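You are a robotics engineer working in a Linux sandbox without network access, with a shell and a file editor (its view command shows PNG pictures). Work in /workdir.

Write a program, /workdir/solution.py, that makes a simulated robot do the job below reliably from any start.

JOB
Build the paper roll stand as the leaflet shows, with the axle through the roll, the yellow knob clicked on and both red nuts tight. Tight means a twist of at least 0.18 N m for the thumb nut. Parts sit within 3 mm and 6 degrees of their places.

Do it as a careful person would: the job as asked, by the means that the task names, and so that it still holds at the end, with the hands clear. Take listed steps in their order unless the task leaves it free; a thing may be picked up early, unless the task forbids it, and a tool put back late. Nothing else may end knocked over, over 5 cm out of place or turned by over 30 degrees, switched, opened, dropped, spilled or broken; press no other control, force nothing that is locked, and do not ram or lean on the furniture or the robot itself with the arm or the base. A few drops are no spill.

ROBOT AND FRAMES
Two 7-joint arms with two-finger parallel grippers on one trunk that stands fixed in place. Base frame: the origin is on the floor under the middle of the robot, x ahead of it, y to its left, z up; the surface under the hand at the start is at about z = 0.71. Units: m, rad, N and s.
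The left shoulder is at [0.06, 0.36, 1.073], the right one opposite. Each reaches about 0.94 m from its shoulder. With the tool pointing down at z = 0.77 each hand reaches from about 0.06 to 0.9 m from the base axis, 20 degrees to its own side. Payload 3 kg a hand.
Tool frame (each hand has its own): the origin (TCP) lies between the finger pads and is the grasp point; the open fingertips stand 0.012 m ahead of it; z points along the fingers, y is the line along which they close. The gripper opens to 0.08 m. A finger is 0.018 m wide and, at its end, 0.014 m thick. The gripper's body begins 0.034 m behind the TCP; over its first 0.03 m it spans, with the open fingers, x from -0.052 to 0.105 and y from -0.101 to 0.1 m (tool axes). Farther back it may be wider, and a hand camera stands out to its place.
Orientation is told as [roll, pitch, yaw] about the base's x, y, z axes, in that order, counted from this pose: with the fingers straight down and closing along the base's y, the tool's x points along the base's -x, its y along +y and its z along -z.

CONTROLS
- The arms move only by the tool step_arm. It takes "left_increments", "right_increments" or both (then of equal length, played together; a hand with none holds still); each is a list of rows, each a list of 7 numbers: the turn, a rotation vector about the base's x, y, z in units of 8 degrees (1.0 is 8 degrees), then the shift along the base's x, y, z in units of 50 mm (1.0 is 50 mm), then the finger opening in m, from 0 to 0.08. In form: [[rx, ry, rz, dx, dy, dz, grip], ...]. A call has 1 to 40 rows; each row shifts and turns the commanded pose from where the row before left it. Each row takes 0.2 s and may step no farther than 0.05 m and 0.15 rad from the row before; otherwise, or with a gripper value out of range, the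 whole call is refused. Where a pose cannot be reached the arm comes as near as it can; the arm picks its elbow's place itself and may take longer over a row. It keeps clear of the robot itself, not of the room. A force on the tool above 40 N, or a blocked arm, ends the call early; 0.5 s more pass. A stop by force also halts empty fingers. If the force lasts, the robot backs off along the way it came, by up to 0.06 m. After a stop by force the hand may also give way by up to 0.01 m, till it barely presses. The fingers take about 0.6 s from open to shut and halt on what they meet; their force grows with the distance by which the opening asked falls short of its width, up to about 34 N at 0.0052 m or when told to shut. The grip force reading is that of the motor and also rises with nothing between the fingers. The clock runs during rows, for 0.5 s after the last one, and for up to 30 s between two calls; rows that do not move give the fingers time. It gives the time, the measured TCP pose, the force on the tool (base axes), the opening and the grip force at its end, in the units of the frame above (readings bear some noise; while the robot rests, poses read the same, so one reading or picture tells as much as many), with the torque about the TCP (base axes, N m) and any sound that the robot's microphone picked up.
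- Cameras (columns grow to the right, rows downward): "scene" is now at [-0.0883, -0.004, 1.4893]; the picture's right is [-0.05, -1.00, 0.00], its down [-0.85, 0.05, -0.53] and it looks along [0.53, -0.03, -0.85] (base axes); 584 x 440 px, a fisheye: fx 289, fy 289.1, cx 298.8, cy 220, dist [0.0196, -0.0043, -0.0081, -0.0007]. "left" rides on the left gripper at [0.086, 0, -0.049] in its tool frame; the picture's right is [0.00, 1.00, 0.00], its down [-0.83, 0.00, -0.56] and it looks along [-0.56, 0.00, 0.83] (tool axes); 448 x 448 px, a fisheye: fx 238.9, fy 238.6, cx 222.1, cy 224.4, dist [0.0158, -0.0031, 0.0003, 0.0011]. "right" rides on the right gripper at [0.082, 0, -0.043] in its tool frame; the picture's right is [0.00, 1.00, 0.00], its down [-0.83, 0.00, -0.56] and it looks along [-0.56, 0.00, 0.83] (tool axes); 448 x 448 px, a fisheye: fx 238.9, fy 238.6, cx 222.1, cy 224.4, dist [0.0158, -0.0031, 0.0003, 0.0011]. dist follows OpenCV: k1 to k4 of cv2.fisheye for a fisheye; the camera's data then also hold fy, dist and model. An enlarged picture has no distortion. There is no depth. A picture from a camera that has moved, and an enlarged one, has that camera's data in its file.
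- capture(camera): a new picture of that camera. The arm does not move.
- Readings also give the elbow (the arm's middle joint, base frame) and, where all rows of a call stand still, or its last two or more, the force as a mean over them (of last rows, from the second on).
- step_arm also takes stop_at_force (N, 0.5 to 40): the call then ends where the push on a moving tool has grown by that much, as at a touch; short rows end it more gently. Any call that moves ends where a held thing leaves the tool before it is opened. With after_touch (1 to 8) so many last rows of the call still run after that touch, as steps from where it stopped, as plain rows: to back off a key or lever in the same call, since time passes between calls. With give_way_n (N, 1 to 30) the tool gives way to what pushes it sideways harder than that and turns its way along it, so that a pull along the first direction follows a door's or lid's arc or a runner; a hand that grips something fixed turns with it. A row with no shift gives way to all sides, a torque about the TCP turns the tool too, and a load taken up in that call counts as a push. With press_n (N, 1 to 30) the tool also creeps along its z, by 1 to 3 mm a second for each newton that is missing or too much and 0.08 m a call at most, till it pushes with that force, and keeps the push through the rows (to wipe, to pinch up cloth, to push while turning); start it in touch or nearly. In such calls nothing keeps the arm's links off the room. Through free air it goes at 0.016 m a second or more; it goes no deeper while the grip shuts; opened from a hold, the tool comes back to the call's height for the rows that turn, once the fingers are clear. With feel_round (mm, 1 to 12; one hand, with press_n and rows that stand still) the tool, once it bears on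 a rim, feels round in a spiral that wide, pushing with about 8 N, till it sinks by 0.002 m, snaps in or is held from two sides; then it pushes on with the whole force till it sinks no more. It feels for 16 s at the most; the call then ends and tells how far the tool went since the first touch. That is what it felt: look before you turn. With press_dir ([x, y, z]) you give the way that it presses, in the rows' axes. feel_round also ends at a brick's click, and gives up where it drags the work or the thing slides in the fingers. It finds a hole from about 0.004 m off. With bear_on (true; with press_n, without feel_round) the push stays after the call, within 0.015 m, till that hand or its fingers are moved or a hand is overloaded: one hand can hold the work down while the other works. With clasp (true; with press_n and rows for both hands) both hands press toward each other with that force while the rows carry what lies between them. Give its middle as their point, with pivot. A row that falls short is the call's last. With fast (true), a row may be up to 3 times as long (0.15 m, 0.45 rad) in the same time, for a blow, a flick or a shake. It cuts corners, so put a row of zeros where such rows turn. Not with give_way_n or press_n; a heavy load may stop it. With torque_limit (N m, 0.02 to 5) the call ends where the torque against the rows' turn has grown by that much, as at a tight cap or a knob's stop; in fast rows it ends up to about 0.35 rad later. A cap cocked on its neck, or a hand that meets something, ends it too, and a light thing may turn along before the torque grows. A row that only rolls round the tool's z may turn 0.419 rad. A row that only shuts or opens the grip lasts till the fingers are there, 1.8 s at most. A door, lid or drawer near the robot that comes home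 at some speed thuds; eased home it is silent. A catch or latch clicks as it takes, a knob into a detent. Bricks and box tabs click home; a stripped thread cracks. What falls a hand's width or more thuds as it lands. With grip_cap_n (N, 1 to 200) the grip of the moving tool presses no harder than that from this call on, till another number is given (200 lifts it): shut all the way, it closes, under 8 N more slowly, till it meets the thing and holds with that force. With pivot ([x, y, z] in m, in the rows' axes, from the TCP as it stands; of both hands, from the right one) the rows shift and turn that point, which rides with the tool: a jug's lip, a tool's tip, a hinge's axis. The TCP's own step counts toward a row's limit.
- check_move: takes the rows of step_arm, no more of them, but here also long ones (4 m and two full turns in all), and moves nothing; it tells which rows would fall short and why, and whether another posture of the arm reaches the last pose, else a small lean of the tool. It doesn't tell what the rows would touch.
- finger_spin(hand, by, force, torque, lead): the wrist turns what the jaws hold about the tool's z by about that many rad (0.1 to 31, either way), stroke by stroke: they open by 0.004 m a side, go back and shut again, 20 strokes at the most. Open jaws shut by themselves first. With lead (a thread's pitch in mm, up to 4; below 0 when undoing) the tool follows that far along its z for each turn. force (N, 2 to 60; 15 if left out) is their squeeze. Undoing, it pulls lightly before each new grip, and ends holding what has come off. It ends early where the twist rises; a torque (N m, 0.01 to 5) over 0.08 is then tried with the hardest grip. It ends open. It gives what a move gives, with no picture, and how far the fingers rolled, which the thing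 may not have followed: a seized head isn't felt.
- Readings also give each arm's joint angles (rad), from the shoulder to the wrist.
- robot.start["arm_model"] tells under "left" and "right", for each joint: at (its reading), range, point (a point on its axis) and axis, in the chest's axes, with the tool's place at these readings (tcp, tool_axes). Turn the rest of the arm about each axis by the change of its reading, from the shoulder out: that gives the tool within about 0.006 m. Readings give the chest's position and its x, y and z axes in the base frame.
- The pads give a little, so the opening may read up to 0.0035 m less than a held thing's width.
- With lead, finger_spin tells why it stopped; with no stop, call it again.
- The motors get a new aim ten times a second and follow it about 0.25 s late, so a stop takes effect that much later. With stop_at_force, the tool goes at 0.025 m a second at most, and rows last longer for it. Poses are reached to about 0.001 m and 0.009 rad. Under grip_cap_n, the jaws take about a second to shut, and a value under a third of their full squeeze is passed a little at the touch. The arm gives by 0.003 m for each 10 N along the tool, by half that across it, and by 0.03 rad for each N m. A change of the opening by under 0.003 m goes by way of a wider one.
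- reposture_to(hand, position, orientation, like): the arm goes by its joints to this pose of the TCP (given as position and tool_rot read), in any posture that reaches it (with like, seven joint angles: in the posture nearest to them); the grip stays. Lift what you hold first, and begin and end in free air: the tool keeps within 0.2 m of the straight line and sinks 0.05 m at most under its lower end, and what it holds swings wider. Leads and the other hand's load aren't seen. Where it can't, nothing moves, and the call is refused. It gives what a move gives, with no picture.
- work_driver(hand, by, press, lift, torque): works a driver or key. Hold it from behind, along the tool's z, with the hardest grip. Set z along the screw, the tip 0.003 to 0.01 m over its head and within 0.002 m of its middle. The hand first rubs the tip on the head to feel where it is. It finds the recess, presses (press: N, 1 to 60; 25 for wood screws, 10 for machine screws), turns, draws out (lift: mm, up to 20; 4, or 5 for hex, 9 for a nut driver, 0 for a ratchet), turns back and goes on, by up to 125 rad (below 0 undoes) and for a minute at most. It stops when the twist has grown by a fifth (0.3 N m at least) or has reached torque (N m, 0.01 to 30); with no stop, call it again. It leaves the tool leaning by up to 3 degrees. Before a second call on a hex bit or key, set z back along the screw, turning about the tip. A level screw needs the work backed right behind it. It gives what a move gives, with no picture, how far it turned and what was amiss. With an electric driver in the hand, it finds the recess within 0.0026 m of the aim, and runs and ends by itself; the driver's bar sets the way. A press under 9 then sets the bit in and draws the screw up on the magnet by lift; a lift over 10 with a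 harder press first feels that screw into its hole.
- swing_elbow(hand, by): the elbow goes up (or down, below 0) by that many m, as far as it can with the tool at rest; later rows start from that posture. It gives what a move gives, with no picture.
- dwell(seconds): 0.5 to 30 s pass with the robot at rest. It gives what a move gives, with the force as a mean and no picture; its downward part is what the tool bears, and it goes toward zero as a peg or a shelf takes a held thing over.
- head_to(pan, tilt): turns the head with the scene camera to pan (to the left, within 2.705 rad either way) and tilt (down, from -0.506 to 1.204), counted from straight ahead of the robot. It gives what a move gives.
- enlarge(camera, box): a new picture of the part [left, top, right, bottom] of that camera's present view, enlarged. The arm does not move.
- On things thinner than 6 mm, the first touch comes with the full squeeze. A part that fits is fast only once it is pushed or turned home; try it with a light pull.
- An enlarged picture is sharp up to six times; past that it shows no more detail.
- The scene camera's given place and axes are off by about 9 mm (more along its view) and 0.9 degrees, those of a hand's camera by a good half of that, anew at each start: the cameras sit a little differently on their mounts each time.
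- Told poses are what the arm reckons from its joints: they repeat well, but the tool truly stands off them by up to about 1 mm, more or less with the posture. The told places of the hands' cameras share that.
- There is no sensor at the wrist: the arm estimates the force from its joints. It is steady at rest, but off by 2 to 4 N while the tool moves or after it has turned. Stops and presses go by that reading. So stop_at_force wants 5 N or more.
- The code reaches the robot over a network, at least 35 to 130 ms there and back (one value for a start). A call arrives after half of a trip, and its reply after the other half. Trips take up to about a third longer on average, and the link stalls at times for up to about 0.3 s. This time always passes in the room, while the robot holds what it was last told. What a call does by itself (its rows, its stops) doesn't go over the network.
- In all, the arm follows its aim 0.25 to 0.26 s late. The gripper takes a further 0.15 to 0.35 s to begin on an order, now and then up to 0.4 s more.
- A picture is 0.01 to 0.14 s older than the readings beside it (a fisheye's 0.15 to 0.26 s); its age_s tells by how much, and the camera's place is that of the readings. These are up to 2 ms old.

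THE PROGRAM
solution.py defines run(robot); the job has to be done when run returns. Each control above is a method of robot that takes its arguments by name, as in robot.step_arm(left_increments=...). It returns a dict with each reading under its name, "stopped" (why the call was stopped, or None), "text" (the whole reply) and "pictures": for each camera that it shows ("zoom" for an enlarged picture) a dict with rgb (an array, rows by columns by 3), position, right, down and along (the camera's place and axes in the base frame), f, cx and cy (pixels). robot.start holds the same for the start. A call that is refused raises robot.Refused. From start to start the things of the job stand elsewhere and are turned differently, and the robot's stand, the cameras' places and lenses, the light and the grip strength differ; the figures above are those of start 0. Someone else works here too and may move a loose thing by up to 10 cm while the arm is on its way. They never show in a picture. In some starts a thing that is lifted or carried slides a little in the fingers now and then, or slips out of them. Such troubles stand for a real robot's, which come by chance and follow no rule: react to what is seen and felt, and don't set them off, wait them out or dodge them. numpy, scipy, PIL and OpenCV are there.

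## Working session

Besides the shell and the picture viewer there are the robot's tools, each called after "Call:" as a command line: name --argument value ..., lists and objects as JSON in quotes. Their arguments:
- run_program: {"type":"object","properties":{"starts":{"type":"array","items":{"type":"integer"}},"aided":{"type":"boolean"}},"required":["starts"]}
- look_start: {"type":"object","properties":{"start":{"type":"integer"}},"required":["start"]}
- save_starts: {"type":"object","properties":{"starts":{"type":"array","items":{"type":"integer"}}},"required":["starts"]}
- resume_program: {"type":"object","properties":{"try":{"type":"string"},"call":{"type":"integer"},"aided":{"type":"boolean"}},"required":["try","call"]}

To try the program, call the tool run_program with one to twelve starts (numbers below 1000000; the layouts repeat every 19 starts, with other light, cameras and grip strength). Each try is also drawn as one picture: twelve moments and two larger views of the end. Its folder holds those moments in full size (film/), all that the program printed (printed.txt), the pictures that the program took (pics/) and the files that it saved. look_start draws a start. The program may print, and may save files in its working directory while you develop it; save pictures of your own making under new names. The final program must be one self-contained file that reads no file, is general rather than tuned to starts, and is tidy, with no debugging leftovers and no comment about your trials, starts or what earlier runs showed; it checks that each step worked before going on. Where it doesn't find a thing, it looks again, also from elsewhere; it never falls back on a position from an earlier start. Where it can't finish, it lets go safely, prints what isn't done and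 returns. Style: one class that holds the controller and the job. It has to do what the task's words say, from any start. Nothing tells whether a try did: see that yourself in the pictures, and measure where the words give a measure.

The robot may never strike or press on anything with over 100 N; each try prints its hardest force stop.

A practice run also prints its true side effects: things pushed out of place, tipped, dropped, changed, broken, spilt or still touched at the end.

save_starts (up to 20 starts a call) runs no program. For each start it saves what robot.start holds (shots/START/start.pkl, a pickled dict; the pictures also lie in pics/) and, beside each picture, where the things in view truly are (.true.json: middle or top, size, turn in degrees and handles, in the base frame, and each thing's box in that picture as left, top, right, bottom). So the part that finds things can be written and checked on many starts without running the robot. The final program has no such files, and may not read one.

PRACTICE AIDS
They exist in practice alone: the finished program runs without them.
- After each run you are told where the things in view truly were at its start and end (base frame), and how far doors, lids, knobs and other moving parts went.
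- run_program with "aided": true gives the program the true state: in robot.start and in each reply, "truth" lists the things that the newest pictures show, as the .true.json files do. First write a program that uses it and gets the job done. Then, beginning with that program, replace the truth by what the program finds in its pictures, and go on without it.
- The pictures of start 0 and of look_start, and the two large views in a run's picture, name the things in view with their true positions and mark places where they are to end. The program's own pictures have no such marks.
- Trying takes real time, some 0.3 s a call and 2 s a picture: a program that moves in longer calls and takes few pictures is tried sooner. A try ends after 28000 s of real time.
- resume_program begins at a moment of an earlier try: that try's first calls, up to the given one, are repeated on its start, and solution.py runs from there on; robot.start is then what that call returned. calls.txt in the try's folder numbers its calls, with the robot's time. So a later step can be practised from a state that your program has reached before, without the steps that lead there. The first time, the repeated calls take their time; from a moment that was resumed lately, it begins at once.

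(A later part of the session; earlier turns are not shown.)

```bash
cd /workdir && cat src/40_job.py src/90_run.py
```

```text
    # ------------------------------------------------------------ the job

    def survey(self):
        self.where.clear()
        for hand in HANDS:
            self.park(hand)
        self.search("right", "board")
        self.park("right")
        self.calibrate()
        self.search("right", *FORKS, "small tray", *SMALL)
        self.park("right")
        self.search("left", "ledge", "bar", "axle", "roll", "large tray")
        self.park("left")
        for name in ("ledge", "bar", "roll"):
            self.point_right(name)
        self.home = dict(self.where)

    def hand_over(self, name):
        """The right hand offers a side piece so that the left can grip it from its forked end."""
        face_down = self.in_hand["right"][2, 2] > 0
        offer = at(0.45, -0.04, TABLE + 0.16) @ turn("z", 90) @ turn("y", -45) @ turn("x", 180 * face_down)
        grasp = FORK_GRASPS[int(face_down)]
        self.go("right", self.bring("right", offer))
        self.set_grip("left", 0.074)
        self.go("left", self.where[name] @ grasp @ at(z=-0.06))
        self.measure({"left": self.corners(name)}, {name: LOOSE})
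        self.move("left", self.where[name] @ grasp @ at(z=-0.035), speed=0.1)
        self.measure({"left": self.corners(name)}, {name: LOOSE / 2})
        if not self.creep("left", self.where[name] @ grasp):
            raise RuntimeError("the left hand bumped into the side piece")
        self.close_on("left", name)
        self.let_go("right", 0.08)
        self.park("right")

    def mount_fork(self, name):
        if self.held["left"] != name:
            self.fetch("right", name, at(0.016, 0, 0.0085) @ down())
            self.hand_over(name)
        taken = [seat[0, 3] for seat in self.riders("board").values()]
        slots = [at(x, SLOT_Y * MM) for x in (-SLOT_X * MM, SLOT_X * MM) if x not in taken]
        slots.sort(key=lambda slot: apart(self.where["board"] @ slot, at(*SHOULDER["left"], TABLE))[0])
        seats = [slot @ turn("z", yaw) @ turn("y", -90) for slot in slots for yaw in (0, 180)]
        poses = [self.bring("left", self.where["board"] @ seat @ at(0.019)) for seat in seats]
        order = sorted(range(len(seats)), key=lambda i: (i // 2, self.heading("left", poses[i])[2]))
        seat = seats[order[self.choose("left", [poses[i] for i in order], ["board"])]]

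        def target(gap=0.019):
            return self.where["board"] @ seat @ at(gap)

        self.go("left", self.bring("left", target(0.04)))
        self.measure({"left": self.corners("board")}, {name: HELD * 1.5, "board": BOARD})
        self.move("left", self.bring("left", target()), speed=0.05)
        self.line_up("left", target, {name: HELD, "board": BOARD / 2}, {"left": self.corners(name)}, [[-0.015, 0, 0]])
        self.press("left", 10, 2.4)
        if self.on_board(name)[2, 3] > 0.012:
            self.press("left", 12, feel_round=4)
        self.press("left", 12, 1)
        if self.on_board(name)[2, 3] > 0.003:
            raise RuntimeError(f"the {name} does not go down into its slot")
        self.let_go("left", 0.04)
        self.confirm(name, seat, {"left": self.corners(name)})

    def plan_slide(self):
        """A way for the board to lie crosswise between the trays, studs toward the robot, and what is in it."""
        board, footprint = self.where["board"], [box(-150, 150, -75, 75, -99, 99)]
        walls = np.vstack([self.corners(name) for name in ("large tray", "small tray", "ledge")])[::3]
        small = np.array([self.where[name][:3, 3] for name in SMALL])
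        depth = self.where["large tray"][0, 3]
        middle = (self.corners("large tray")[:, 1].min() + self.corners("small tray")[:, 1].max()) / 2
        plans = []
        for x, y, yaw, early in product(depth + np.arange(-0.09, 0.02, 0.015), middle + np.arange(-0.05, 0.051, 0.01),
                                        (-92, -100), (1.0, 3.0)):
            shift, angle = np.array([x, y, board[2, 3]]) - board[:3, 3], wrap(yaw - yaw_of(board))
            way = [at(*shift * min(t * early, 1)) @ board @ turn("z", angle * max(1 - (1 - t) * (1 + early) / 2, 0))
                   for t in np.linspace(0, 1, 25)]
            gaps = np.array([distance(footprint, carry(inv(pose), np.vstack([small, walls]))) for pose in way[2::2]])
            hindering = [name for name, gap in zip(SMALL, gaps.min(0)) if gap < 0.03]
            cost = (-10 * min(gaps[:, len(SMALL):].min(), 0.02) + 0.02 * len(hindering) + 0.001 * abs(yaw + 90)
                    + 0.3 * abs(x - depth + 0.02) + 0.1 * abs(y - middle) + 2 * self.strain(way[-1]))
            plans.append((cost, way, hindering))
        return min(plans, key=lambda plan: plan[0])[1:]

    @staticmethod
    def strain(board):
        """By how much a board lies too far off for the second side piece, or too far or near for the nuts."""
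        def reach(hand, x, y):
            return np.linalg.norm(carry(board, [x * MM, y * MM, 0])[:2] - SHOULDER[hand])

        return max(reach("left", SLOT_X, SLOT_Y) - 0.74, reach("right", -STUD_X, STUD_Y) - 0.77,
                   *(NEAR - reach(hand, -SIDE[hand] * STUD_X, STUD_Y) for hand in HANDS), 0)

    def put_aside(self, name):
        """Moves a nut or the knob out of the way."""
        self.fetch("right", name, at(z=0.016) @ down())
        self.put_down("right")
        self.measure({"right": self.around(name)}, {name: RESTING})

    def turn_board(self):
        """Slides the board round by its mounted side piece, so that both hands can work on the axle's ends."""
        if self.held["right"]:
            self.put_aside(self.held["right"])
        for _ in range(4):
            if abs(wrap(yaw_of(self.where["board"]) + 95)) < 13 and self.strain(self.where["board"]) < 0.025:
                return
            way, hindering = self.plan_slide()
            for name in hindering:
                self.put_aside(name)
            self.park("right")
            name, seat = next(iter(self.riders("board").items()))
            lengths = []
            for grasp in FORK_GRASPS:
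                yaws = np.array([self.heading("left", pose @ seat @ grasp)[::2] for pose in way])
                free = (yaws[:, 1] < WRIST) & (np.abs(np.diff(yaws[:, 0], prepend=yaws[0, 0])) < 90)
                lengths.append(np.cumprod(free).sum())
            self.grasp("left", name, FORK_GRASPS[np.argmax(lengths)], LOOSE / 2)
            self.doubted.add("board")
            grip = inv(way[0]) @ at(z=0.0005) @ self.aim["left"]
            route = self.route("left", [pose @ grip for pose in way[:max(lengths)]], 0.012)
            try:
                arrived = self.play({"left": route + route[-1:] * 2}, stop_at_force=16)
            finally:
                self.where["board"] = self.where[name] @ inv(seat)
            self.let_go("left", 0.09)
            self.measure({"left": self.corners("board")}, {"board": BOARD * 2}, 0.012)
            if not arrived:
                raise RuntimeError("the board caught on something")
        raise RuntimeError("the board does not come round")

    def point_right(self, name):
        """Counts a part whose ends are alike as pointing the way the board does."""
        if self.where[name][1, 0] > 0:
            self.where[name] = self.where[name] @ turn("z", 180)

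    def axle_pose(self, tip, rise=0.0):
        """The axle in line with the roll, its tip at that place along it."""
        return level(self.where["roll"]) @ at(tip - AXLE, 0, rise)

    def watch_axle(self):
        self.watch("right", carry(self.where["roll"], [-0.15, 0, 0.02]), [65, 75, 55, 90], 0.44, 60)

    def aim_axle(self):
        """Brings the axle's tip before the roll. The left hand sights along it, the right watches from the side."""
        def both():
            return np.vstack([self.corners("axle"), self.around("roll", -0.05, size=0.04)])

        self.point_right("roll")
        self.go("left", self.bring("left", self.axle_pose(-0.125, 0.05)))
        self.watch_axle()
        self.measure({"left": None, "right": both()}, {"axle": HELD, "roll": LYING / 3}, 0.01)
        self.move("left", *(self.bring("left", self.axle_pose(tip)) for tip in (-0.125, -0.115)), speed=0.05)
        self.line_up("left", lambda: self.axle_pose(-0.115), {"axle": HELD, "roll": doubt(0.5, 1, 1, 0.2, 0.2, 0.2)},
                     {"left": self.around("axle", 0.15, size=0.03), "right": both()}, [[AXLE, 0, 0]], 0.001)

    def push_axle(self):
        """Pushes the axle through the roll in stages, making sure that the roll stays where it is."""
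        for tip in (-0.09, -0.05, 0.12):
            if tip > carry(inv(self.where["roll"]) @ self.where["axle"], [AXLE, 0, 0])[0]:
                through = self.creep("left", self.bring("left", self.axle_pose(tip)), 0.04)
                before = self.where["roll"]
                self.measure({"right": self.corners("roll")}, {"roll": doubt(4, 1, 1, 0.2, 0.2, 0.2)})
                if not through or apart(before, self.where["roll"])[0] > 0.006:
                    raise RuntimeError("the axle does not go through the roll")
                self.note_axle()
        self.creep("left", self.bring("left", self.axle_pose(AXLE - AXLE_X, -0.003)))
        self.let_go("left", 0.08)
        self.measure({"left": self.corners("axle")}, {"axle": LOOSE / 2, "roll": LYING / 2})
        self.where["roll"] = level(self.where["roll"])
        self.note_axle()

    def thread_roll(self):
        """Puts the axle through the roll as that lies on its tray, till it stands out alike at both ends."""
        if not self.held["left"]:
            self.watch("left", self.where["roll"][:3, 3], [-90, -60, 0], 0.24, 30)
            self.measure({"left": self.corners("roll")}, {"roll": LYING / 2})
            if not self.riders("roll"):
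                self.point_right("roll")
            off, angle = apart(self.where["roll"], self.home["roll"])
            if off > 0.04 or angle > 12:
                self.lay_right("left", "roll")
        by_head = at(-0.0115, 0, 0.002) @ down(0, -12)
        if not self.riders("roll"):
            self.fetch("left", "axle", by_head)
            self.aim_axle()
            self.push_axle()
        elif abs(self.riders("roll")["axle"][0, 3] + AXLE_X) > 0.003:
            self.grasp("left", "axle", by_head, LYING / 2)
            self.watch_axle()
            self.push_axle()
        self.park("right")

    def mount_roll(self):
        if self.held["left"] != "roll":
            self.thread_roll()
            self.fetch("left", "roll", ROLL_GRASP)
        depth = self.riders("roll")["axle"][0, 3]

        def target(height=0.129):
            """The roll over the stand, with equal room to the side piece for its end and for the axle's head."""
            return self.where["board"] @ at(np.clip(-(depth + 0.125) / 2, -0.002, 0.002), SLOT_Y * MM, height)

        self.go("left", self.bring("left", target(0.145)))
        self.watch("right", carry(self.where["board"], [0.06, 0.035, 0.07]), [45, 60, 30, 75], 0.3, 52)
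        cameras = {"left": None, "right": np.vstack([self.corners(name) for name in ("axle", *FORKS)])}
        self.measure(cameras, {"roll": HELD, "board": BOARD})
        self.line_up("left", target, {"roll": HELD, "board": BOARD / 2}, cameras, ENDS, 0.001)
        self.measure({"right": cameras["right"]}, {"axle": doubt(5, 2, 2, 0.1, 0.2, 0.2)}, 0.012)
        if abs((inv(self.where["roll"]) @ self.where["axle"])[0, 3] - depth) > 0.007:
            self.doubted |= {"roll", "axle"}
            raise RuntimeError("the axle has slid in the roll")
        if not self.creep("left", self.bring("left", target(AXLE_Z - 0.002))):
            raise RuntimeError("the axle does not go down into the side pieces")
        self.let_go("left", 0.07)
        along = self.on_board("roll")[0, 3]
        self.confirm("roll", at(along, SLOT_Y * MM, ROLL_Z), cameras)
        self.mounted["axle"] = "board", at(along + depth, SLOT_Y * MM, AXLE_Z)
        self.follow(self.where)
        self.park("right")

    def slide(self, hand, x, **options):
        """Moves what the hand holds along the board to that place; tells whether it got there untouched."""
        along = x - self.on_board(self.held[hand])[0, 3]
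        return self.creep(hand, at(*self.where["board"][:3, 0] * along) @ self.aim[hand], **options)

    def seat_axle(self, off=0.0):
        """Counts axle and knob as sitting in the stand, that far off its middle."""
        self.mounted["axle"] = "board", at(off - AXLE_X, SLOT_Y * MM, AXLE_Z)
        self.mounted["knob"] = "board", at(off + AXLE_X, SLOT_Y * MM, AXLE_Z) @ turn("y", 90)
        self.follow(self.where)

    def mount_knob(self):
        """The left hand holds the axle by its head while the right pushes the knob on."""
        self.fetch("right", "knob", at(z=0.017) @ down(0, -15), 140)

        def target(gap=0.018):
            return self.where["axle"] @ at(AXLE + gap) @ turn("y", 90)

        self.go("right", self.bring("right", at(z=0.04) @ target(0.03)))
        self.move("right", self.bring("right", target()), speed=0.1)
        facing = yaw_of(self.where["board"]) + 90
        self.watch("left", target()[:3, 3], [facing, facing - 15, facing - 30, facing - 45], 0.27, 55)
        tip = self.around("axle", AXLE + 0.012, size=0.035)
        self.measure({"right": None, "left": tip}, {"knob": HELD, "board": BOARD})
        self.line_up("right", target, {"knob": HELD / 2, "axle": ALONG}, {"right": tip, "left": tip},
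                     [[0, 0, 0]], 0.0007)
        self.grasp("left", "axle", HEAD_GRASP, ALONG)
        self.slide("left", -AXLE_X + 0.001, speed=0.01)
        for beyond in (0.002, 0.005, 0.008, None):
            free = beyond and self.slide("right", AXLE_X - beyond, speed=0.012, force=15)
            if self.reading.get("heard") and self.on_board("knob")[0, 3] < AXLE_X + 0.005:
                break
            if not free:
                raise RuntimeError("the knob does not click on")
        self.seat_axle()
        self.let_go("right", 0.04)
        self.slide("left", -AXLE_X, speed=0.01)
        self.let_go("left", 0.04)
        self.park("right")

    def centre_roll(self):
        """Slides the axle, and then the roll on it, to the middle of the stand."""
        spreads = {"roll": ALONG, "knob": doubt(0.5, 0.5, 2, 0.1, 0.1, 0.1), "board": BOARD / 2}
        for trial in range(5):
            self.watch("left", self.where["roll"][:3, 3], [0, -15, -30], 0.26, 40)
            self.measure({"left": self.corners("axle")}, spreads)
            off = {"axle": self.on_board("knob")[0, 3] - AXLE_X, "roll": self.on_board("roll")[0, 3]}
            self.mounted["roll"] = "board", at(off["roll"], SLOT_Y * MM, ROLL_Z)
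            self.seat_axle(off["axle"])
            name = next((name for name in off if abs(off[name]) > 0.0014 + 0.0002 * trial), None)
            if not name:
                return
            self.grasp("left", name, ROLL_GRASP if name == "roll" else HEAD_GRASP, ALONG / 2)
            self.creep("left", at(z=0.002 * (name == "roll")) @ self.aim["left"])
            self.slide("left", self.on_board(name)[0, 3] - off[name], speed=0.01)
            self.let_go("left", 0.07)
        raise RuntimeError("the roll does not stay in the middle")

    def mount_ledge(self):
        if not self.held["left"]:
            self.point_right("ledge")
            self.fetch("left", "ledge", at(-0.025, 0, 0.014) @ down())
        forks = sorted(FORKS, key=lambda name: self.mounted[name][1][0, 3])

        def target(height=PRONG_Z + 0.005):
            """The ledge with its windows over the prongs, however the side pieces lean."""
            left, right = (carry(self.where[name], [PRONG_Z, 0, 0]) for name in forks)
            yaw = np.degrees(np.arctan2(*(right - left)[1::-1]))
            return at(*((left + right) / 2 + [0, 0, height - PRONG_Z])) @ turn("z", yaw)

        self.go("left", self.bring("left", target(PRONG_Z + 0.028)))
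        self.watch("right", carry(self.where["board"], [0.1, 0.035, 0.08]), [45, 60, 30, 75], 0.27, 52)
        self.measure({"left": None, "right": None}, {"ledge": HELD * 1.5, "board": BOARD})
        self.move("left", self.bring("left", target()), speed=0.05)
        leaning = doubt(0.3, 0.5, 0.5, 0.3, 0.7, 0.3)
        self.line_up("left", target, {"ledge": HELD, "fork1": leaning, "fork2": leaning},
                     {"left": None, "right": self.around(forks[1], 0.07, size=0.05)}, ENDS, 0.0008)
        self.creep("left", at(z=LEDGE_Z - PRONG_Z - 0.006) @ self.aim["left"], 0.01, 6)
        if self.on_board("ledge")[2, 3] > LEDGE_Z + 0.004:
            raise RuntimeError("the ledge does not go down over the prongs")
        self.let_go("left", 0.07)
        self.confirm("ledge", at(0, SLOT_Y * MM, LEDGE_Z), dict.fromkeys(HANDS))

    def mount_bar(self):
        """Held by its end, clear of the stand, the bar goes over the far stud first and then over the near one."""
        far, near = [[STUD_X * MM, 0, 0]], [[-STUD_X * MM, 0, 0]]
        if not self.held["left"]:
            self.point_right("bar")
            self.fetch("left", "bar", at(-0.133, 0, 0.016) @ down(180, 50))
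            self.deepen("left", 0.0055)
            self.move("left", at(z=0.04) @ self.aim["left"], speed=0.1)
        self.measure({"left": None}, {"bar": HELD})
        if abs(self.in_hand["left"][2, 0] - np.sin(np.radians(50))) > 0.06:
            self.doubted.add("bar")
            raise RuntimeError("the bar has tipped in the fingers")

        def target(height, tilt=1.5):
            return self.where["board"] @ at(STUD_X * MM, STUD_Y * MM, height) @ turn("y", tilt) @ at(-STUD_X * MM)

        self.go("left", self.bring("left", target(STUD_Z + 0.05)))
        self.watch("right", carry(target(STUD_Z), far[0]), [45, 60, 30, 75], 0.2, 40)
        self.measure({"left": None, "right": None}, {"bar": HELD, "board": BOARD}, 0.01)
        self.move("left", self.bring("left", target(STUD_Z + 0.012)), speed=0.05)
        cameras = {"left": None, "right": self.around("bar", 0.12, size=0.035)}
        spreads = {"bar": HELD / 2, "board": BOARD / 2}
        self.line_up("left", lambda: target(STUD_Z + 0.008), spreads, cameras, far)
        self.creep("left", at(z=-0.012) @ self.aim["left"], 0.01, 6)
        self.line_up("left", lambda: target(STUD_Z - 0.004), spreads, cameras, near, 0.0007)
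        self.creep("left", at(z=-0.008) @ self.aim["left"], 0.01, 6)
        self.creep("left", self.bring("left", target(0.001, 1.3)), 0.01, 6)
        if carry(self.on_board("bar"), near)[0, 2] > 0.014:
            raise RuntimeError("the bar does not go down over the studs")
        self.let_go("left", 0.05, 0.01)
        self.confirm("bar", at(0, STUD_Y * MM), dict.fromkeys(HANDS), doubt(1, 1, 1, 0.1, 0.5, 0.3))

    def at_stud(self, side, height, yaw):
        """A pose on the axis of the left or right stud, turned from facing the stand."""
        return self.where["board"] @ at(-SIDE[side] * STUD_X * MM, STUD_Y * MM, height) @ turn("z", 90 + yaw)

    def off_stud(self, name, side):
        return np.linalg.norm((self.where[name] - self.at_stud(side, 0, 0))[:2, 3])

    def start_nut(self, name, side):
        """Sets a nut on a stud and gives it a first turn.

        One camera judges badly how far off the nut is; if that comes to rest on top of the stud, the touch tells."""
        def target(gap=0.012):
            return self.at_stud(side, STUD_Z + gap, STROKES[side][0])

        def height():
            return self.on_board(name)[2, 3] - STUD_Z

        def screw_on():
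            self.press("right", 5, 1.2)
            self.press("right", 4, 0.6, [self.bring("right", self.where[name] @ turn("z", -angle))
                                         for angle in range(10, 51, 10)])
            return height() < -0.003

        self.fetch("right", name, at(z=0.016) @ down())
        self.go("right", self.bring("right", target(0.032)))
        self.measure({"right": None}, {"board": BOARD})
        self.move("right", self.bring("right", target()), speed=0.05)
        self.line_up("right", target, {name: HELD / 2, "board": BOARD / 2},
                     {"right": self.around(name, z=-0.015, size=0.045)}, [[0, 0, 0]], 0.0004)
        self.creep("right", at(z=-0.009) @ self.aim["right"])
        if not screw_on():
            sight = self.in_hand["right"][:3, 3] - (self.mount["right"] @ self.correction["right"])[:3, 3]
            self.in_hand["right"] = at(*sight * height() / sight[2]) @ self.in_hand["right"]
            self.move("right", at(z=0.005) @ self.aim["right"], speed=0.03)
            self.move("right", self.bring("right", target(0.003)), speed=0.1, settle=3)
            if not screw_on():
                self.press("right", 6, 1, feel_round=3)
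        if not -0.009 < height() < -0.003 or self.off_stud(name, side) > 0.0045:
            raise RuntimeError(f"the {name} does not go over its stud")
        self.let_go("right", 0, 0.008)

    def mount_on_stud(self, name, side):
        """Counts a nut as sitting on the axis of its stud; returns its height there."""
        height = self.on_board(name)[2, 3]
        self.where[name] = self.at_stud(side, height, 0)
        self.mounted[name] = "board", self.on_board(name)
        return height

    def nut_grasp(self, name, hand, share=0.0):
        """The tool pose on a mounted nut, at that share of a stroke."""
        height = 0.012 + max(self.on_board(name)[2, 3], 0.014) - 0.0006 * share
        return self.at_stud(hand, height, np.interp(share, (0, 1), STROKES[hand])) @ down()

    def spin(self, name, hand, strokes):
        """Winds a nut on, with a grip so light that the fingers slip once it is seated."""
        self.move(hand, self.nut_grasp(name, hand), settle=1)
        poses = [self.aim[hand] @ turn("z", 24 * k) for k in range(4)]
        stroke = [0.0, *poses[1:], poses[3], 0.036, *poses[2::-1], poses[0]]
        if not self.play({hand: stroke * strokes}, grip_cap_n=10):
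            raise RuntimeError(f"the {name} cannot be turned")

    def wrench(self, name, hand):
        """Turns a nut in small steps with the hardest grip until it resists.

        Returns the twist that it took then, and whether its corners pried the fingers apart."""
        self.move(hand, self.nut_grasp(name, hand), settle=1)
        self.set_grip(hand, 0.0)
        openings, twists = [], [0.0, 0.0]
        for _ in range(12):
            if not self.play({hand: [self.aim[hand] @ turn("z", 6)] * 2}) or self.opening(hand) < 0.022:
                raise RuntimeError(f"the {name} cannot be turned")
            openings.append(self.opening(hand))
            twists.append(self.reading[hand + "_wrist_torque"][2])
            pried = openings[-1] - min(openings) > 0.0007
            if resists := pried or np.mean(twists[-3:]) > 0.42:
                break
        self.set_grip(hand, 0.036)
        return resists * (twists[-1] - self.reading[hand + "_wrist_torque"][2]), pried

    def tighten(self, name, hand):
        """Runs a nut down to the bar and turns it on until it takes well over the twist that is asked for.

        The twist reads badly in some postures; a nut that twice pries open the hardest grip takes enough."""
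        self.mount_on_stud(name, hand)
        self.park(OTHER[hand])
        self.set_grip(hand, 0.04)
        if apart(self.aim[hand], self.nut_grasp(name, hand))[0] > 0.02:
            self.go(hand, at(z=0.025) @ self.nut_grasp(name, hand))
            self.measure({hand: None}, {"board": BOARD})
            self.creep(hand, self.nut_grasp(name, hand))
        pryings = 0
        for _ in range(10):
            self.measure({hand: self.around(name, size=0.04)},
                         {name: doubt(0.2, 0.2, 2, 0.1, 0.1, 0.1), "board": BOARD / 2})
            height = self.mount_on_stud(name, hand)
            if not pryings:
                self.spin(name, hand, 8 if height > 0.0125 else 4)
            if pryings or height < 0.013:
                twist, pried = self.wrench(name, hand)
                pryings += pried
                if twist > 0.3 or pryings == 2:
                    self.move(hand, at(z=0.04) @ self.aim[hand])
                    return
        raise RuntimeError(f"the {name} does not get tight")

    def mount_nut(self, name, side):
        if self.held["right"] or self.off_stud(name, side) > 0.006:
            self.start_nut(name, side)
        self.tighten(name, side)

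    def attempt(self, step, *arguments):
        """Does a step, recovering and trying again if it goes wrong; tells whether it worked."""
        for trial in range(7):
            try:
                if trial:
                    self.recover()
                step(*arguments)
                return True
            except (RuntimeError, self.robot.Refused) as trouble:
                print(f"Trouble: {trouble}.")
        return False

    def clear_hands(self):
        for hand in HANDS:
            if self.held[hand]:
                self.put_down(hand)
            self.park(hand)

    def build(self):
        steps = [("finding the parts", self.survey),
                 ("the first side piece", self.mount_fork, "fork1"),
                 ("turning the board", self.turn_board),
                 ("the second side piece", self.mount_fork, "fork2"),
                 ("the roll on its axle", self.mount_roll),
                 ("the knob", self.mount_knob),
                 ("centring the roll", self.centre_roll),
                 ("the ledge", self.mount_ledge),
                 ("the bar", self.mount_bar),
                 ("the right nut", self.mount_nut, "nut1", "right"),
                 ("the left nut", self.mount_nut, "nut2", "left")]
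        while steps and self.attempt(*steps[0][1:]):
            steps.pop(0)
        self.attempt(self.clear_hands)
        print("Not done: " + ", ".join(step[0] for step in steps) + "." if steps else "The stand is built.")


def run(robot):
    StandBuilder(robot).build()
```

```bash
cd /workdir && cat dev.py | head -150; ls runs/049_start41 | head -30; sed -n 395,412p runs/049_start41/calls.txt | cut -c1-260; echo ...; sed -n 465,485p runs/049_start41/calls.txt | cut -c1-300
```

```text
# ---- development hooks
import pickle, time, traceback, base64, zlib, sys, builtins
np.set_printoptions(precision=2, suppress=True, linewidth=170)
LOG=[]
def log(*a): LOG.append(' '.join(map(str,a)))
def print(*a): log('>>>',*a); builtins.print(*a)
def show(T): return f'{np.round(T[:3,3]*1000,1)} {np.round(Rotation.from_matrix(T[:3,:3]).as_euler("xyz",degrees=True),1)}'
def overlay(view, evidence):
    im=np.clip(view.rgb*min(2.0,150/np.percentile(view.rgb,75)),0,255).astype(np.uint8).copy()
    for e in evidence:
        if e.view is view:
            for u,t in zip(e.pixels,e.trust): cv2.circle(im,(int(u[0]*16),int(u[1]*16)),14,(0,255,0) if t>.5 else (255,0,255),-1,cv2.LINE_AA,4)
    return im
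STATE=None
class Spy:
    def __init__(s,r): s.r=r; s.start=r.start; s.Refused=r.Refused; s.n=0; s.felt=[]
    def __getattr__(s,k):
        f=getattr(s.r,k)
        def g(**a):
            s.n+=1
            r=f(**a); s.felt.append({x:y for x,y in r.items() if x.endswith(('opening','torque'))})
            opts={x:y for x,y in a.items() if 'increments' not in x and y!=200 and x not in('position','orientation','like')}
            if k=='check_move' and 'fall short' in r['text']: log(f' #{s.n} check:',r['text'][:10],r['text'][r['text'].find('('):][:150].replace('\n',' '))
            if k not in('capture','enlarge','check_move') and (opts or r.get('stopped') or r.get('heard') or 'out of reach' in r['text']):
                hs=[h for h in HANDS if h+'_increments' in a or a.get('hand')==h]
                extra=[l for l in r['text'].split('\n') if not l.startswith(('left_','right_','time_s','chest','head pan','truth','left joints','right joints'))]
                log(f' #{s.n} t={r["time_s"]:.0f} {k} {opts}',*[f'{h[0]} {np.array(r[h+"_position"])*1000} F{np.array(r[h+"_contact_force"]).round(1)} T{np.array(r[h+"_wrist_torque"])} o{r[h+"_opening"]*1000:.1f}'+(str(np.array(r[h+'_joint angles'])) if k=='reposture_to' else '') for h in hs],' '.join(extra)[:400])
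            return r
        return g
class Dev(StandBuilder):
    views=[]; n=0; quiet=False; fits=[]; skip=0
    def __init__(self,robot):
        robot=Spy(robot); self.stepno=0
        if STATE:
            self.__dict__.update(pickle.loads(zlib.decompress(base64.b64decode(STATE)))); robot.n=self.calls
            self.robot=robot; Dev.skip=self.stepno; self.stepno=0
        else: super().__init__(robot)
    def mark(self,label):
        d={k:v for k,v in self.__dict__.items() if k not in('robot','evidence','last')}; d['calls']=self.robot.n
        d['lens']={h:{k:v for k,v in l.items() if k!='rgb'} for h,l in self.lens.items()}
        d['reading']={k:v for k,v in self.reading.items() if k not in('pictures','text','arm_model')}
        pickle.dump(d,open(f'mark_{label}.pkl','wb')); log(f'== {label} call {self.robot.n} t={self.reading["time_s"]:.0f}'); open('log.txt','w').write('\n'.join(LOG)+'\n')
    def attempt(self,step,*a):
        if self.stepno<Dev.skip: self.stepno+=1; return True
        def traced(*a):
            try: step(*a)
            except Exception as e: log('!!',[f'{f.name}:{f.lineno}' for f in traceback.extract_tb(e.__traceback__)[1:]]); raise
        log('== begin',step.__name__,a)
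        r=super().attempt(traced,*a); self.stepno+=1
        if r: self.mark(f'{self.stepno}')
        return r
    def recover(self):
        Dev.troubles=getattr(Dev,'troubles',0)+1; self.mark(f'T{Dev.troubles}'); log('recover',self.held,self.doubted); super().recover(); log('recovered',self.held)
    def look(self,*a,**k):
        v=super().look(*a,**k); v.index=len(self.views)
        self.views.append(SimpleNamespace(**{**vars(v),'contrast':None,'lens':{k:x for k,x in v.lens.items() if k!='rgb'},'rgb':cv2.imencode('.jpg',v.rgb,[1,97,cv2.IMWRITE_JPEG_SAMPLING_FACTOR,cv2.IMWRITE_JPEG_SAMPLING_FACTOR_444])[1]}))
        self.last=[*self.last[-1:],v]; return v
    last=[]
    def spot(self,view,name,*a,**k):
        self.quiet=True; self.tried=[]; r=super().spot(view,name,*a,**k); self.quiet=False
        log(' spot',name,'view',view.index,show(self.where[name]) if r else None,' '.join(sorted(self.tried)[::-1][:8])); return r
    tried=[]
    def confirm(self,name,seat,*a):
        try: super().confirm(name,seat,*a)
        finally: log('  seat',name,show(inv(seat)@self.on_board(name)))
    def line_up(self,hand,target,spreads,cameras,marks,*a):
        super().line_up(hand,target,spreads,cameras,marks,*a); log('  lined',((carry(target(),marks)-carry(self.where[self.held[hand]],marks))*1000).ravel())
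    def wrench(self,name,hand):
        self.robot.felt=[]; r=super().wrench(name,hand); f=[(x[hand+'_opening']*1000,x[hand+'_wrist_torque'][2]) for x in self.robot.felt[2:]]
        log('  wrench',f'{self.on_board(name)[2,3]*1000:.1f}',*np.array(f).T,round(r[0],2),r[1]); return r
    def examine(self,hand,name,guesses):
        self.quiet=True; self.tried=[]; first=len(self.views)
        try: r=super().examine(hand,name,guesses)
        finally: self.quiet=False
        log(' examine',name,'views',first,r,show(self.where[name]),' '.join(t[:4] for t in self.tried[1::2]))
        self.fit(self.last,{name:LOOSE/100},0.003); return r
    def measure(self,cameras,spreads,*a):
        before=dict(self.where); self.quiet=True; first=len(self.fits); got=[]
        self.got=got
        try: super().measure(cameras,spreads,*a)
        finally:
            self.quiet=False; self.got=None
            log(f' meas {first+1}-{len(self.fits)} #{self.robot.n}',' | '.join(f'{n} '+'/'.join(f'{g[n]:.2f}' for g in got if n in g)+f' {show(inv(before[n])@self.where[n])}' for n in spreads))
    got=None
    def fit(self,views,spreads,*a,**k):
        before=dict(self.where); corr=dict(self.correction); self.evidence=[]
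        r=super().fit(views,spreads,*a,**k)
        if self.quiet and self.got is None and self.evidence: self.tried.append(f'{list(r.values())[0]:.2f}*{np.mean([*self.evidence[0].filled,0]):.1f}')
        if self.got is not None or not self.quiet:
            Dev.n+=1
            if self.got is not None: self.got.append(r)
            else: log(f' fit {Dev.n} #{self.robot.n} v{[v.index for v in views]}',' | '.join(f'{n} {r[n]:.2f} {show(inv(before[n])@self.where[n])}' for n in r),[round(float(self.agreement([e for e in self.evidence if e.view is v])),2) for v in views])
            cv2.imwrite(f'fit{Dev.n:03d}.jpg',np.hstack([overlay(v,self.evidence) for v in views])[:,:,::-1])
            self.fits.append(dict(views=[v.index for v in views],spreads=spreads,a=a,k=k,where=before,corr=corr,mounted=dict(self.mounted),held=dict(self.held),reading={k:v for k,v in self.reading.items() if k.endswith(('position','rot','opening'))}))
        return r
    def dump(self):
        open('log.txt','w').write('\n'.join(LOG)+'\n')
        import resource; open('log.txt','a').write(f'max rss {resource.getrusage(0).ru_maxrss//1024} MB, cpu {time.process_time():.0f} s\n')
        pickle.dump(dict(views=self.views,fits=self.fits,where=self.where,corr=self.correction,mount=self.mount),open('log.pkl','wb'))
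def run(robot):
    s=Dev(robot)
    try: main(s)
    except Exception: print(traceback.format_exc(limit=-3))
    s.dump()
calls.txt
film
film.png
fit001.jpg
fit002.jpg
fit003.jpg
fit004.jpg
fit005.jpg
fit006.jpg
fit007.jpg
fit008.jpg
fit009.jpg
fit010.jpg
fit011.jpg
fit012.jpg
fit013.jpg
fit014.jpg
fit015.jpg
fit016.jpg
fit017.jpg
fit018.jpg
fit019.jpg
fit020.jpg
fit021.jpg
fit022.jpg
fit023.jpg
fit024.jpg
fit025.jpg
fit026.jpg
fit027.jpg
395 650.3 s step_arm
396 651.7 s step_arm
397 652.1 s check_move
398 657.3 s step_arm
399 659.8 s reposture_to
400 663.7 s reposture_to
401 666.8 s dwell
402 668.1 s step_arm
403 668.4 s check_move
404 670.8 s step_arm
405 673.3 s reposture_to
406 677.2 s reposture_to
407 677.9 s check_move
408 680.4 s step_arm
409 683.0 s reposture_to
410 687.9 s reposture_to
411 691.0 s dwell
412 692.3 s step_arm
...
```

```bash
cd /workdir && cat t_rep.py; cat kin.py; cat k2.py | head -80; cat build.py
```

```text
def main(s):
    h='right'
    def J(t): log(t,np.array(s.reading[h+'_joint angles']),show(s.tool(h)))
    def rep(t,pose,like):
        try: s.reposture(h,pose,like); J(t)
        except s.robot.Refused as e: log(t,'REFUSED',e)
    for hand in HANDS: s.park(hand)
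    J('parked')
    up=s.parking_place(h,0.474,1.007); place=s.parking_place(h)
    for j1 in (-1.2,-1.8,-2.45):
        rep(f'twist {j1}',up,[j1,0,-0.6-j1,2.2,0,1.2,0])
    rep('back',place,POSTURE)
    for j1 in (-1.8,-1.2,-0.6):
        rep(f'untwist {j1}',up,[j1,0,-0.6-j1,2.2,0,1.2,0])
    rep('back',place,POSTURE)
    for j1 in (-1.2,-1.8,-2.45):
        rep(f'twist {j1}',up,[j1,0,-0.6-j1,2.2,0,1.2,0])
    rep('direct',up,[-0.6,0,0,2.2,0,1.2,0])
    rep('back',place,POSTURE)
import numpy as np,pickle,json
exec(open('lib0.py').read())
st=pickle.load(open('shots/0/start.pkl','rb')); AM=st['arm_model']; CH=np.array([0,0,1.073])
def rod(a,t):
    K=np.array([[0,-a[2],a[1]],[a[2],0,-a[0]],[-a[1],a[0],0]]); return np.eye(3)+np.sin(t)*K+(1-np.cos(t))*K@K
def fk(h,q):
    m=AM[h]; R=np.eye(3); t=CH.copy(); ax=[];pt=[]
    for a,p,d in zip(np.array(m['axis']),np.array(m['point']),q-np.array(m['at'])):
        a=a/np.linalg.norm(a); ax.append(R@a); pt.append(R@p+t); Q=rod(a,d); t=t+R@(p-Q@p); R=R@Q
    return R@m['tcp']+t,R@np.array(m['tool_axes']).T,np.array(ax),np.array(pt)
def ik(h,p,R,q,it=60):
    lo,hi=np.array(AM[h]['range']).T; lo=lo+.05; hi=hi-.05; q=np.array(q,float); mid=(lo+hi)/2; mid[1]=0; mid[3]=2
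    for i in range(it):
        P,Q,ax,pt=fk(h,q); e=np.r_[p-P,.3*cv2.Rodrigues(R@Q.T)[0].ravel()]
        J=np.vstack([np.cross(ax,P-pt).T,.3*ax.T]); Ji=J.T@np.linalg.inv(J@J.T+1e-4*np.eye(6))
        u=(q-mid)/(hi-lo)*2
        dq=Ji@e+(np.eye(7)-Ji@J)@(-.1*u**3-.05*q*[0,0,1,0,0,0,0])*(i<it-15); q=np.clip(q+dq*min(1,.4/abs(dq).max()),lo,hi)
    return q,np.linalg.norm(e),pt
def best(h,p,R):
    out=[]
    for q7 in (-2.5,-.8,1):
        for q5 in (-1,0,1):
            q,e,pt=ik(h,np.array(p),R,[0,0,0,2,q5,1,q7])
            if e<1e-3:
                lo,hi=np.array(AM[h]['range']).T; out.append((np.min(np.minimum(q-lo,hi-q)),q,pt))
    return max(out,key=lambda o:o[0]) if out else None
def lean(az,phi):
    "tool points down and toward azimuth az, leaning phi, camera on that side (top)"
    return Rz((az+180)*D)@Ry(phi*D)@R0
np.set_printoptions(precision=2,suppress=True,linewidth=150)
exec(open('kin.py').read())
from scipy.spatial.transform import Rotation as Ro
def dn(yaw,lean,roll=0): return (Ro.from_euler('x',roll,degrees=True)*Ro.from_euler('z',yaw,degrees=True)*Ro.from_euler('y',lean,degrees=True)).as_matrix()@np.diag([-1,1,-1.])
def ik0(h,p,R,q,it=50):
    lo,hi=np.array(AM[h]['range']).T; lo=lo+.05; hi=hi-.05; q=np.array(q,float)
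    for i in range(it):
        P,Q,ax,pt=fk(h,q); e=np.r_[p-P,.3*cv2.Rodrigues(R@Q.T)[0].ravel()]
        J=np.vstack([np.cross(ax,P-pt).T,.3*ax.T]); dq=J.T@np.linalg.solve(J@J.T+1e-4*np.eye(6),e); q=np.clip(q+dq*min(1,.4/(abs(dq).max()+1e-9)),lo,hi)
    return q,np.linalg.norm(e)
def line(h,q):
    P,Q,ax,pt=fk(h,q); k=[pt[1],pt[3],pt[5],pt[6],P-.13*Q[:,2]]
    return np.vstack([np.linspace(a,b,8) for a,b in zip(k,k[1:])])
def gap(a,b): return np.linalg.norm(a[:,None]-b,axis=2).min()
ql,e,_=ik('left',np.array([.345,-.299,.73]),dn(-94,-20),[-.8,.5,0,1.2,0,1,0]); print('ref',ql,e,gap(line('left',ql),line('right',np.array([0.527,0.407,-0.361,2.796,1.691,0.312,-3.255]))))
ql,e,_=ik('left',np.array([.395,-.29,.73]),dn(176,-18),[-.8,.5,0,1.2,0,1,0]); print('ref2',ql,e,gap(line('left',ql),line('right',np.array([-2.41,-0.443,2.719,2.786,1.857,0.185,-1.452]))))
rng=np.random.default_rng(0); lo,hi=np.array(AM['right']['range']).T
for yaw,lean in((-4,0),(-4,10),(176,0)):
  out=[]
  for i in range(60):
    q,e=ik0('right',np.array([.32,-.38,.737]),dn(yaw,lean),rng.uniform(lo,hi))
    if e<1e-3: out.append((gap(line('left',ql),line('right',q)),q,fk('right',q)[3][3]))
  for g,q,el in sorted(out,key=lambda o:-o[0])[:5]: print(yaw,lean,round(g,3),q,el)
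"build.py            -> final solution.py;  build.py MAIN.py [mark.pkl] -> dev build (optionally resuming from a saved state)"
import sys,glob,base64,zlib,pickle
files=sorted(glob.glob('/workdir/src/[0-9]*.py'))
if len(sys.argv)>1: files=[f for f in files if not f.endswith('90_run.py')]
s=''.join(open(f).read() for f in files)
if len(sys.argv)>1:
    s+='\n'+open('/workdir/dev.py').read()+'\n'+open('/workdir/'+sys.argv[1]).read()
    if len(sys.argv)>2:
        d=open(sys.argv[2],'rb').read(); s+=f'\nSTATE={base64.b64encode(zlib.compress(d))!r}\n'; print('resume at call',pickle.loads(d)['calls'])
open('/workdir/solution.py','w').write(s)
```

```bash
cd /workdir && grep -n "" runs/049_start41/log.txt | sed -n '/== 5 call/,$p' | cut -c1-330 | grep -v " meas \| spot \| examine " | head -120
```

```text
128:== 5 call 331 t=558
129:== begin mount_knob ()
132:!! ['mount_knob:1444', 'fetch:1120', 'take:1084', 'measure:1768', 'measure:1016']
133:>>> Trouble: the knob is not where it was.
134:== T3 call 340 t=575
135:recover {'left': None, 'right': None} {'knob'}
136: #341 t=578 dwell {'seconds': 2} 
138: #356 check: right hand (row 16: joint 4 at its end (1 is at the shoulder); short by 0.006 m and 0.017 rad; another posture of the arm reaches the last pose)
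139: #357 check: right hand (row 14: joint 4 at its end (1 is at the shoulder); short by 0.006 m and 0.017 rad; another posture of the arm reaches the last pose)
140: #358 check: right hand (row 14: joint 4 at its end (1 is at the shoulder); short by 0.024 m and 0.07 rad; another posture of the arm reaches the last pose)
141: #359 check: right hand (row 20: joint 4 at its end (1 is at the shoulder); short by 0.019 m and 0.07 rad; another posture of the arm reaches the last pose)
142: #360 check: right hand (row 16: joint 4 at its end (1 is at the shoulder); short by 0.026 m and 0.087 rad; another posture of the arm reaches the last pose)
143: #361 check: right hand (row 16: joint 4 at its end (1 is at the shoulder); short by 0.015 m and 0.052 rad; another posture of the arm reaches the last pose)
144: #362 check: right hand (row 13: joint 4 at its end (1 is at the shoulder); short by 0.03 m and 0.087 rad; another posture of the arm reaches the last pose)
145: #363 check: right hand (row 13: joint 4 at its end (1 is at the shoulder); short by 0.021 m and 0.052 rad; another posture of the arm reaches the last pose)
146: #364 check: right hand (row 20: joint 4 at its end (1 is at the shoulder); short by 0.02 m and 0.07 rad; another posture of the arm reaches the last pose)
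147: #365 check: right hand (row 14: joint 4 at its end (1 is at the shoulder); short by 0.007 m and 0.017 rad; another posture of the arm reaches the last pose)
148: #366 check: right hand (row 11: joint 4 at its end (1 is at the shoulder); short by 0.028 m and 0.087 rad; another posture of the arm reaches the last pose)
149: #367 check: right hand (row 11: joint 4 at its end (1 is at the shoulder); short by 0.008 m and 0.017 rad; another posture of the arm reaches the last pose)
150: #368 check: right hand (row 18: joint 4 at its end (1 is at the shoulder); short by 0.005 m and 0.017 rad; another posture of the arm reaches the last pose)
151: #369 check: right hand (row 15: joint 4 at its end (1 is at the shoulder); short by 0.028 m and 0.087 rad; another posture of the arm reaches the last pose)
152: #370 check: right hand (row 15: joint 4 at its end (1 is at the shoulder); short by 0.029 m and 0.105 rad; another posture of the arm reaches the last pose)
153: #371 check: right hand (row 11: joint 4 at its end (1 is at the shoulder); short by 0.027 m and 0.087 rad; another posture of the arm reaches the last pose)
154: #372 check: right hand (row 11: joint 4 at its end (1 is at the shoulder); short by 0.028 m and 0.087 rad; another posture of the arm reaches the last pose)
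155: #373 check: right hand (row 19: joint 4 at its end (1 is at the shoulder); short by 0.029 m and 0.105 rad; another posture of the arm reaches the last pose)
157: fit 96 #377 v[73, 74] knob 0.85 [-0. -0.  0.] [ 0. -0.  0.] [0.8, 0.9]
158: #380 t=617 reposture_to {'hand': 'right'} r [ 357.5 -563.5 1060. ] F[ 0.  -2.8 -3.1] T[0.27 0.24 0.02] o79.9[-0.6  -0.4  -0.    2.48  0.    1.32  0.  ] 
159:recovered {'left': None, 'right': None}
162: #391 t=636 step_arm {'stop_at_force': 9} r [ 271.4 -268.8  727.4] F[-0.3  2.2 -0.6] T[-0.11 -0.01  0.1 ] o39.3 
163: #400 t=660 reposture_to {'hand': 'right'} r [ 451.2 -627.2 1007.3] F[ 0.2 -3.8 -7.3] T[0.38 0.52 0.15] o26.7[-2.44 -0.01  1.84  2.2   0.01  1.2  -0.  ] 
164: #401 t=664 reposture_to {'hand': 'right'} r [ 451.2 -627.3 1007.3] F[ 0.6 -4.1 -8.4] T[0.55 0.64 0.12] o26.7[-2.58 -0.01  1.98  2.2   0.01  1.2  -0.  ] 
165:!! ['mount_knob:1449', 'go:547', 'park:570', 'reposture:574', 'g:1712', 'call:67', '_answer:53']
166:>>> Trouble: it found no way there; nothing moved.
167:== T4 call 402 t=664
168:recover {'left': None, 'right': 'knob'} set()
169: #403 t=667 dwell {'seconds': 2} 
170: #408 t=673 reposture_to {'hand': 'right'} r [ 451.2 -627.5 1007.3] F[-0.3 -3.5 -7.6] T[0.36 0.61 0.13] o26.7[-2.48 -0.01  1.88  2.2   0.01  1.2  -0.01] 
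171: #409 t=677 reposture_to {'hand': 'right'} r [ 451.  -627.6 1007.2] F[-0.2 -4.6 -7.9] T[0.65 0.46 0.13] o26.7[-2.48 -0.01  1.88  2.2   0.01  1.2  -0.01] 
172: #414 t=683 reposture_to {'hand': 'right'} r [ 451.3 -627.3 1006.9] F[-0.6 -3.6 -7.2] T[0.4  0.54 0.12] o26.7[-2.45 -0.01  1.85  2.2   0.    1.2  -0.01] 
173: #415 t=688 reposture_to {'hand': 'right'} r [ 451.3 -627.2 1007.2] F[ 0.7 -4.7 -7.1] T[0.48 0.54 0.24] o26.7[-2.45 -0.    1.85  2.2   0.    1.2  -0.  ] 
174:>>> Trouble: it found no way there; nothing moved.
175:== T5 call 416 t=688
176:recover {'left': None, 'right': 'knob'} set()
177: #417 t=691 dwell {'seconds': 2} 
178: #422 t=698 reposture_to {'hand': 'right'} r [ 451.4 -627.9 1007. ] F[-0.2 -3.5 -7.5] T[0.4  0.48 0.1 ] o26.7[-2.47 -0.01  1.86  2.2   0.01  1.2  -0.01] 
179: #423 t=702 reposture_to {'hand': 'right'} r [ 451.3 -627.8 1006.9] F[ 0.1 -4.5 -8.3] T[0.44 0.49 0.15] o26.7[-2.46 -0.01  1.86  2.2   0.01  1.2  -0.01] 
180: #428 t=707 reposture_to {'hand': 'right'} r [ 451.4 -628.2 1006.8] F[ 0.  -4.5 -7.2] T[0.49 0.57 0.14] o26.7[-2.46 -0.01  1.86  2.2   0.01  1.2  -0.  ] 
181: #429 t=711 reposture_to {'hand': 'right'} r [ 451.3 -627.8 1006.6] F[-0.1 -4.6 -6.6] T[0.48 0.49 0.18] o26.7[-2.46 -0.01  1.85  2.2   0.    1.2  -0.01] 
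182:>>> Trouble: it found no way there; nothing moved.
183:== T6 call 430 t=711
184:recover {'left': None, 'right': 'knob'} set()
185: #431 t=714 dwell {'seconds': 2} 
186: #436 t=721 reposture_to {'hand': 'right'} r [ 451.7 -627.5 1006.8] F[ 0.  -3.8 -7.7] T[0.53 0.5  0.15] o26.7[-2.45 -0.01  1.85  2.2   0.01  1.2  -0.01] 
187: #437 t=726 reposture_to {'hand': 'right'} r [ 451.2 -627.5 1007. ] F[ 1.1 -5.2 -7.8] T[0.72 0.58 0.05] o26.7[-2.44 -0.01  1.84  2.2   0.01  1.2  -0.01] 
188: #442 t=731 reposture_to {'hand': 'right'} r [ 451.2 -628.4 1006.8] F[ 1.  -3.8 -8.1] T[0.4  0.57 0.13] o26.7[-2.46 -0.01  1.86  2.2   0.01  1.2  -0.01] 
189: #443 t=735 reposture_to {'hand': 'right'} r [ 451.2 -628.2 1006.6] F[ 0.3 -3.2 -7.4] T[0.28 0.4  0.22] o26.7[-2.45 -0.01  1.85  2.2   0.01  1.2  -0.01] 
190:>>> Trouble: it found no way there; nothing moved.
191:== T7 call 444 t=735
192:recover {'left': None, 'right': 'knob'} set()
193: #445 t=738 dwell {'seconds': 2} 
194: #450 t=744 reposture_to {'hand': 'right'} r [ 451.2 -627.8 1007.1] F[-0.2 -3.5 -7.5] T[0.48 0.47 0.1 ] o26.7[-2.45 -0.02  1.85  2.19  0.02  1.21 -0.01] 
195: #451 t=748 reposture_to {'hand': 'right'} r [ 451.2 -627.8 1007.1] F[ 1.1 -4.3 -7. ] T[0.48 0.63 0.26] o26.7[-2.45 -0.01  1.84  2.2   0.01  1.2  -0.01] 
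196: #456 t=754 reposture_to {'hand': 'right'} r [ 451.1 -627.7 1007.3] F[ 0.2 -3.8 -7.6] T[0.4  0.58 0.18] o26.7[-2.45 -0.01  1.85  2.2   0.01  1.2  -0.01] 
197: #457 t=758 reposture_to {'hand': 'right'} r [ 451.3 -627.5 1007.4] F[ 1.1 -3.9 -8.1] T[0.44 0.74 0.23] o26.7[-2.44 -0.01  1.84  2.2   0.01  1.2  -0.01] 
198:>>> Trouble: it found no way there; nothing moved.
199:== T8 call 458 t=758
200:recover {'left': None, 'right': 'knob'} set()
201: #459 t=761 dwell {'seconds': 2} 
202: #464 t=768 reposture_to {'hand': 'right'} r [ 451.3 -627.3 1007. ] F[ 0.2 -3.3 -8.1] T[0.36 0.59 0.2 ] o26.9[-2.45 -0.01  1.85  2.2   0.01  1.2  -0.01] 
203: #465 t=772 reposture_to {'hand': 'right'} r [ 451.  -627.4 1006.9] F[ 0.8 -3.7 -7.7] T[0.42 0.55 0.18] o26.9[-2.45 -0.01  1.85  2.2   0.01  1.2  -0.01] 
204: #470 t=777 reposture_to {'hand': 'right'} r [ 451.  -627.8 1007.2] F[-0.2 -3.2 -8.5] T[0.33 0.47 0.16] o26.9[-2.46 -0.01  1.85  2.19  0.01  1.21 -0.01] 
205: #471 t=781 reposture_to {'hand': 'right'} r [ 451.8 -627.8 1007.3] F[ 0.6 -4.1 -6.6] T[0.39 0.48 0.22] o26.9[-2.45 -0.01  1.85  2.2   0.01  1.2  -0.01] 
206:>>> Trouble: it found no way there; nothing moved.
207:== begin clear_hands ()
208: #478 t=795 reposture_to {'hand': 'right'} r [ 357.4 -563.4 1059.7] F[ 1.4 -4.4 -7. ] T[0.42 0.51 0.19] o26.6[-0.59 -0.4  -0.01  2.48  0.    1.32 -0.  ] 
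209: #481 t=803 step_arm {'stop_at_force': 6} r [ 485.6 -203.3  733.9] F[ 0.  -1.1  1.6] T[ 0.21  0.07 -0.05] o26.6 stopped in row 13 (right hand): the force on the tool changed by as much as was asked; the commanded pose now lies on the row's line, as far along as the tool got
210: #486 t=814 reposture_to {'hand': 'right'} r [ 357.4 -563.  1060.2] F[ 1.3 -1.7 -0.5] T[0.01 0.29 0.  ] o42.6[-0.59 -0.4  -0.    2.48 -0.    1.33  0.01] 
211:== 7 call 486 t=814
212:>>> Not done: the knob, centring the roll, the ledge, the bar, the right nut, the left nut.
```

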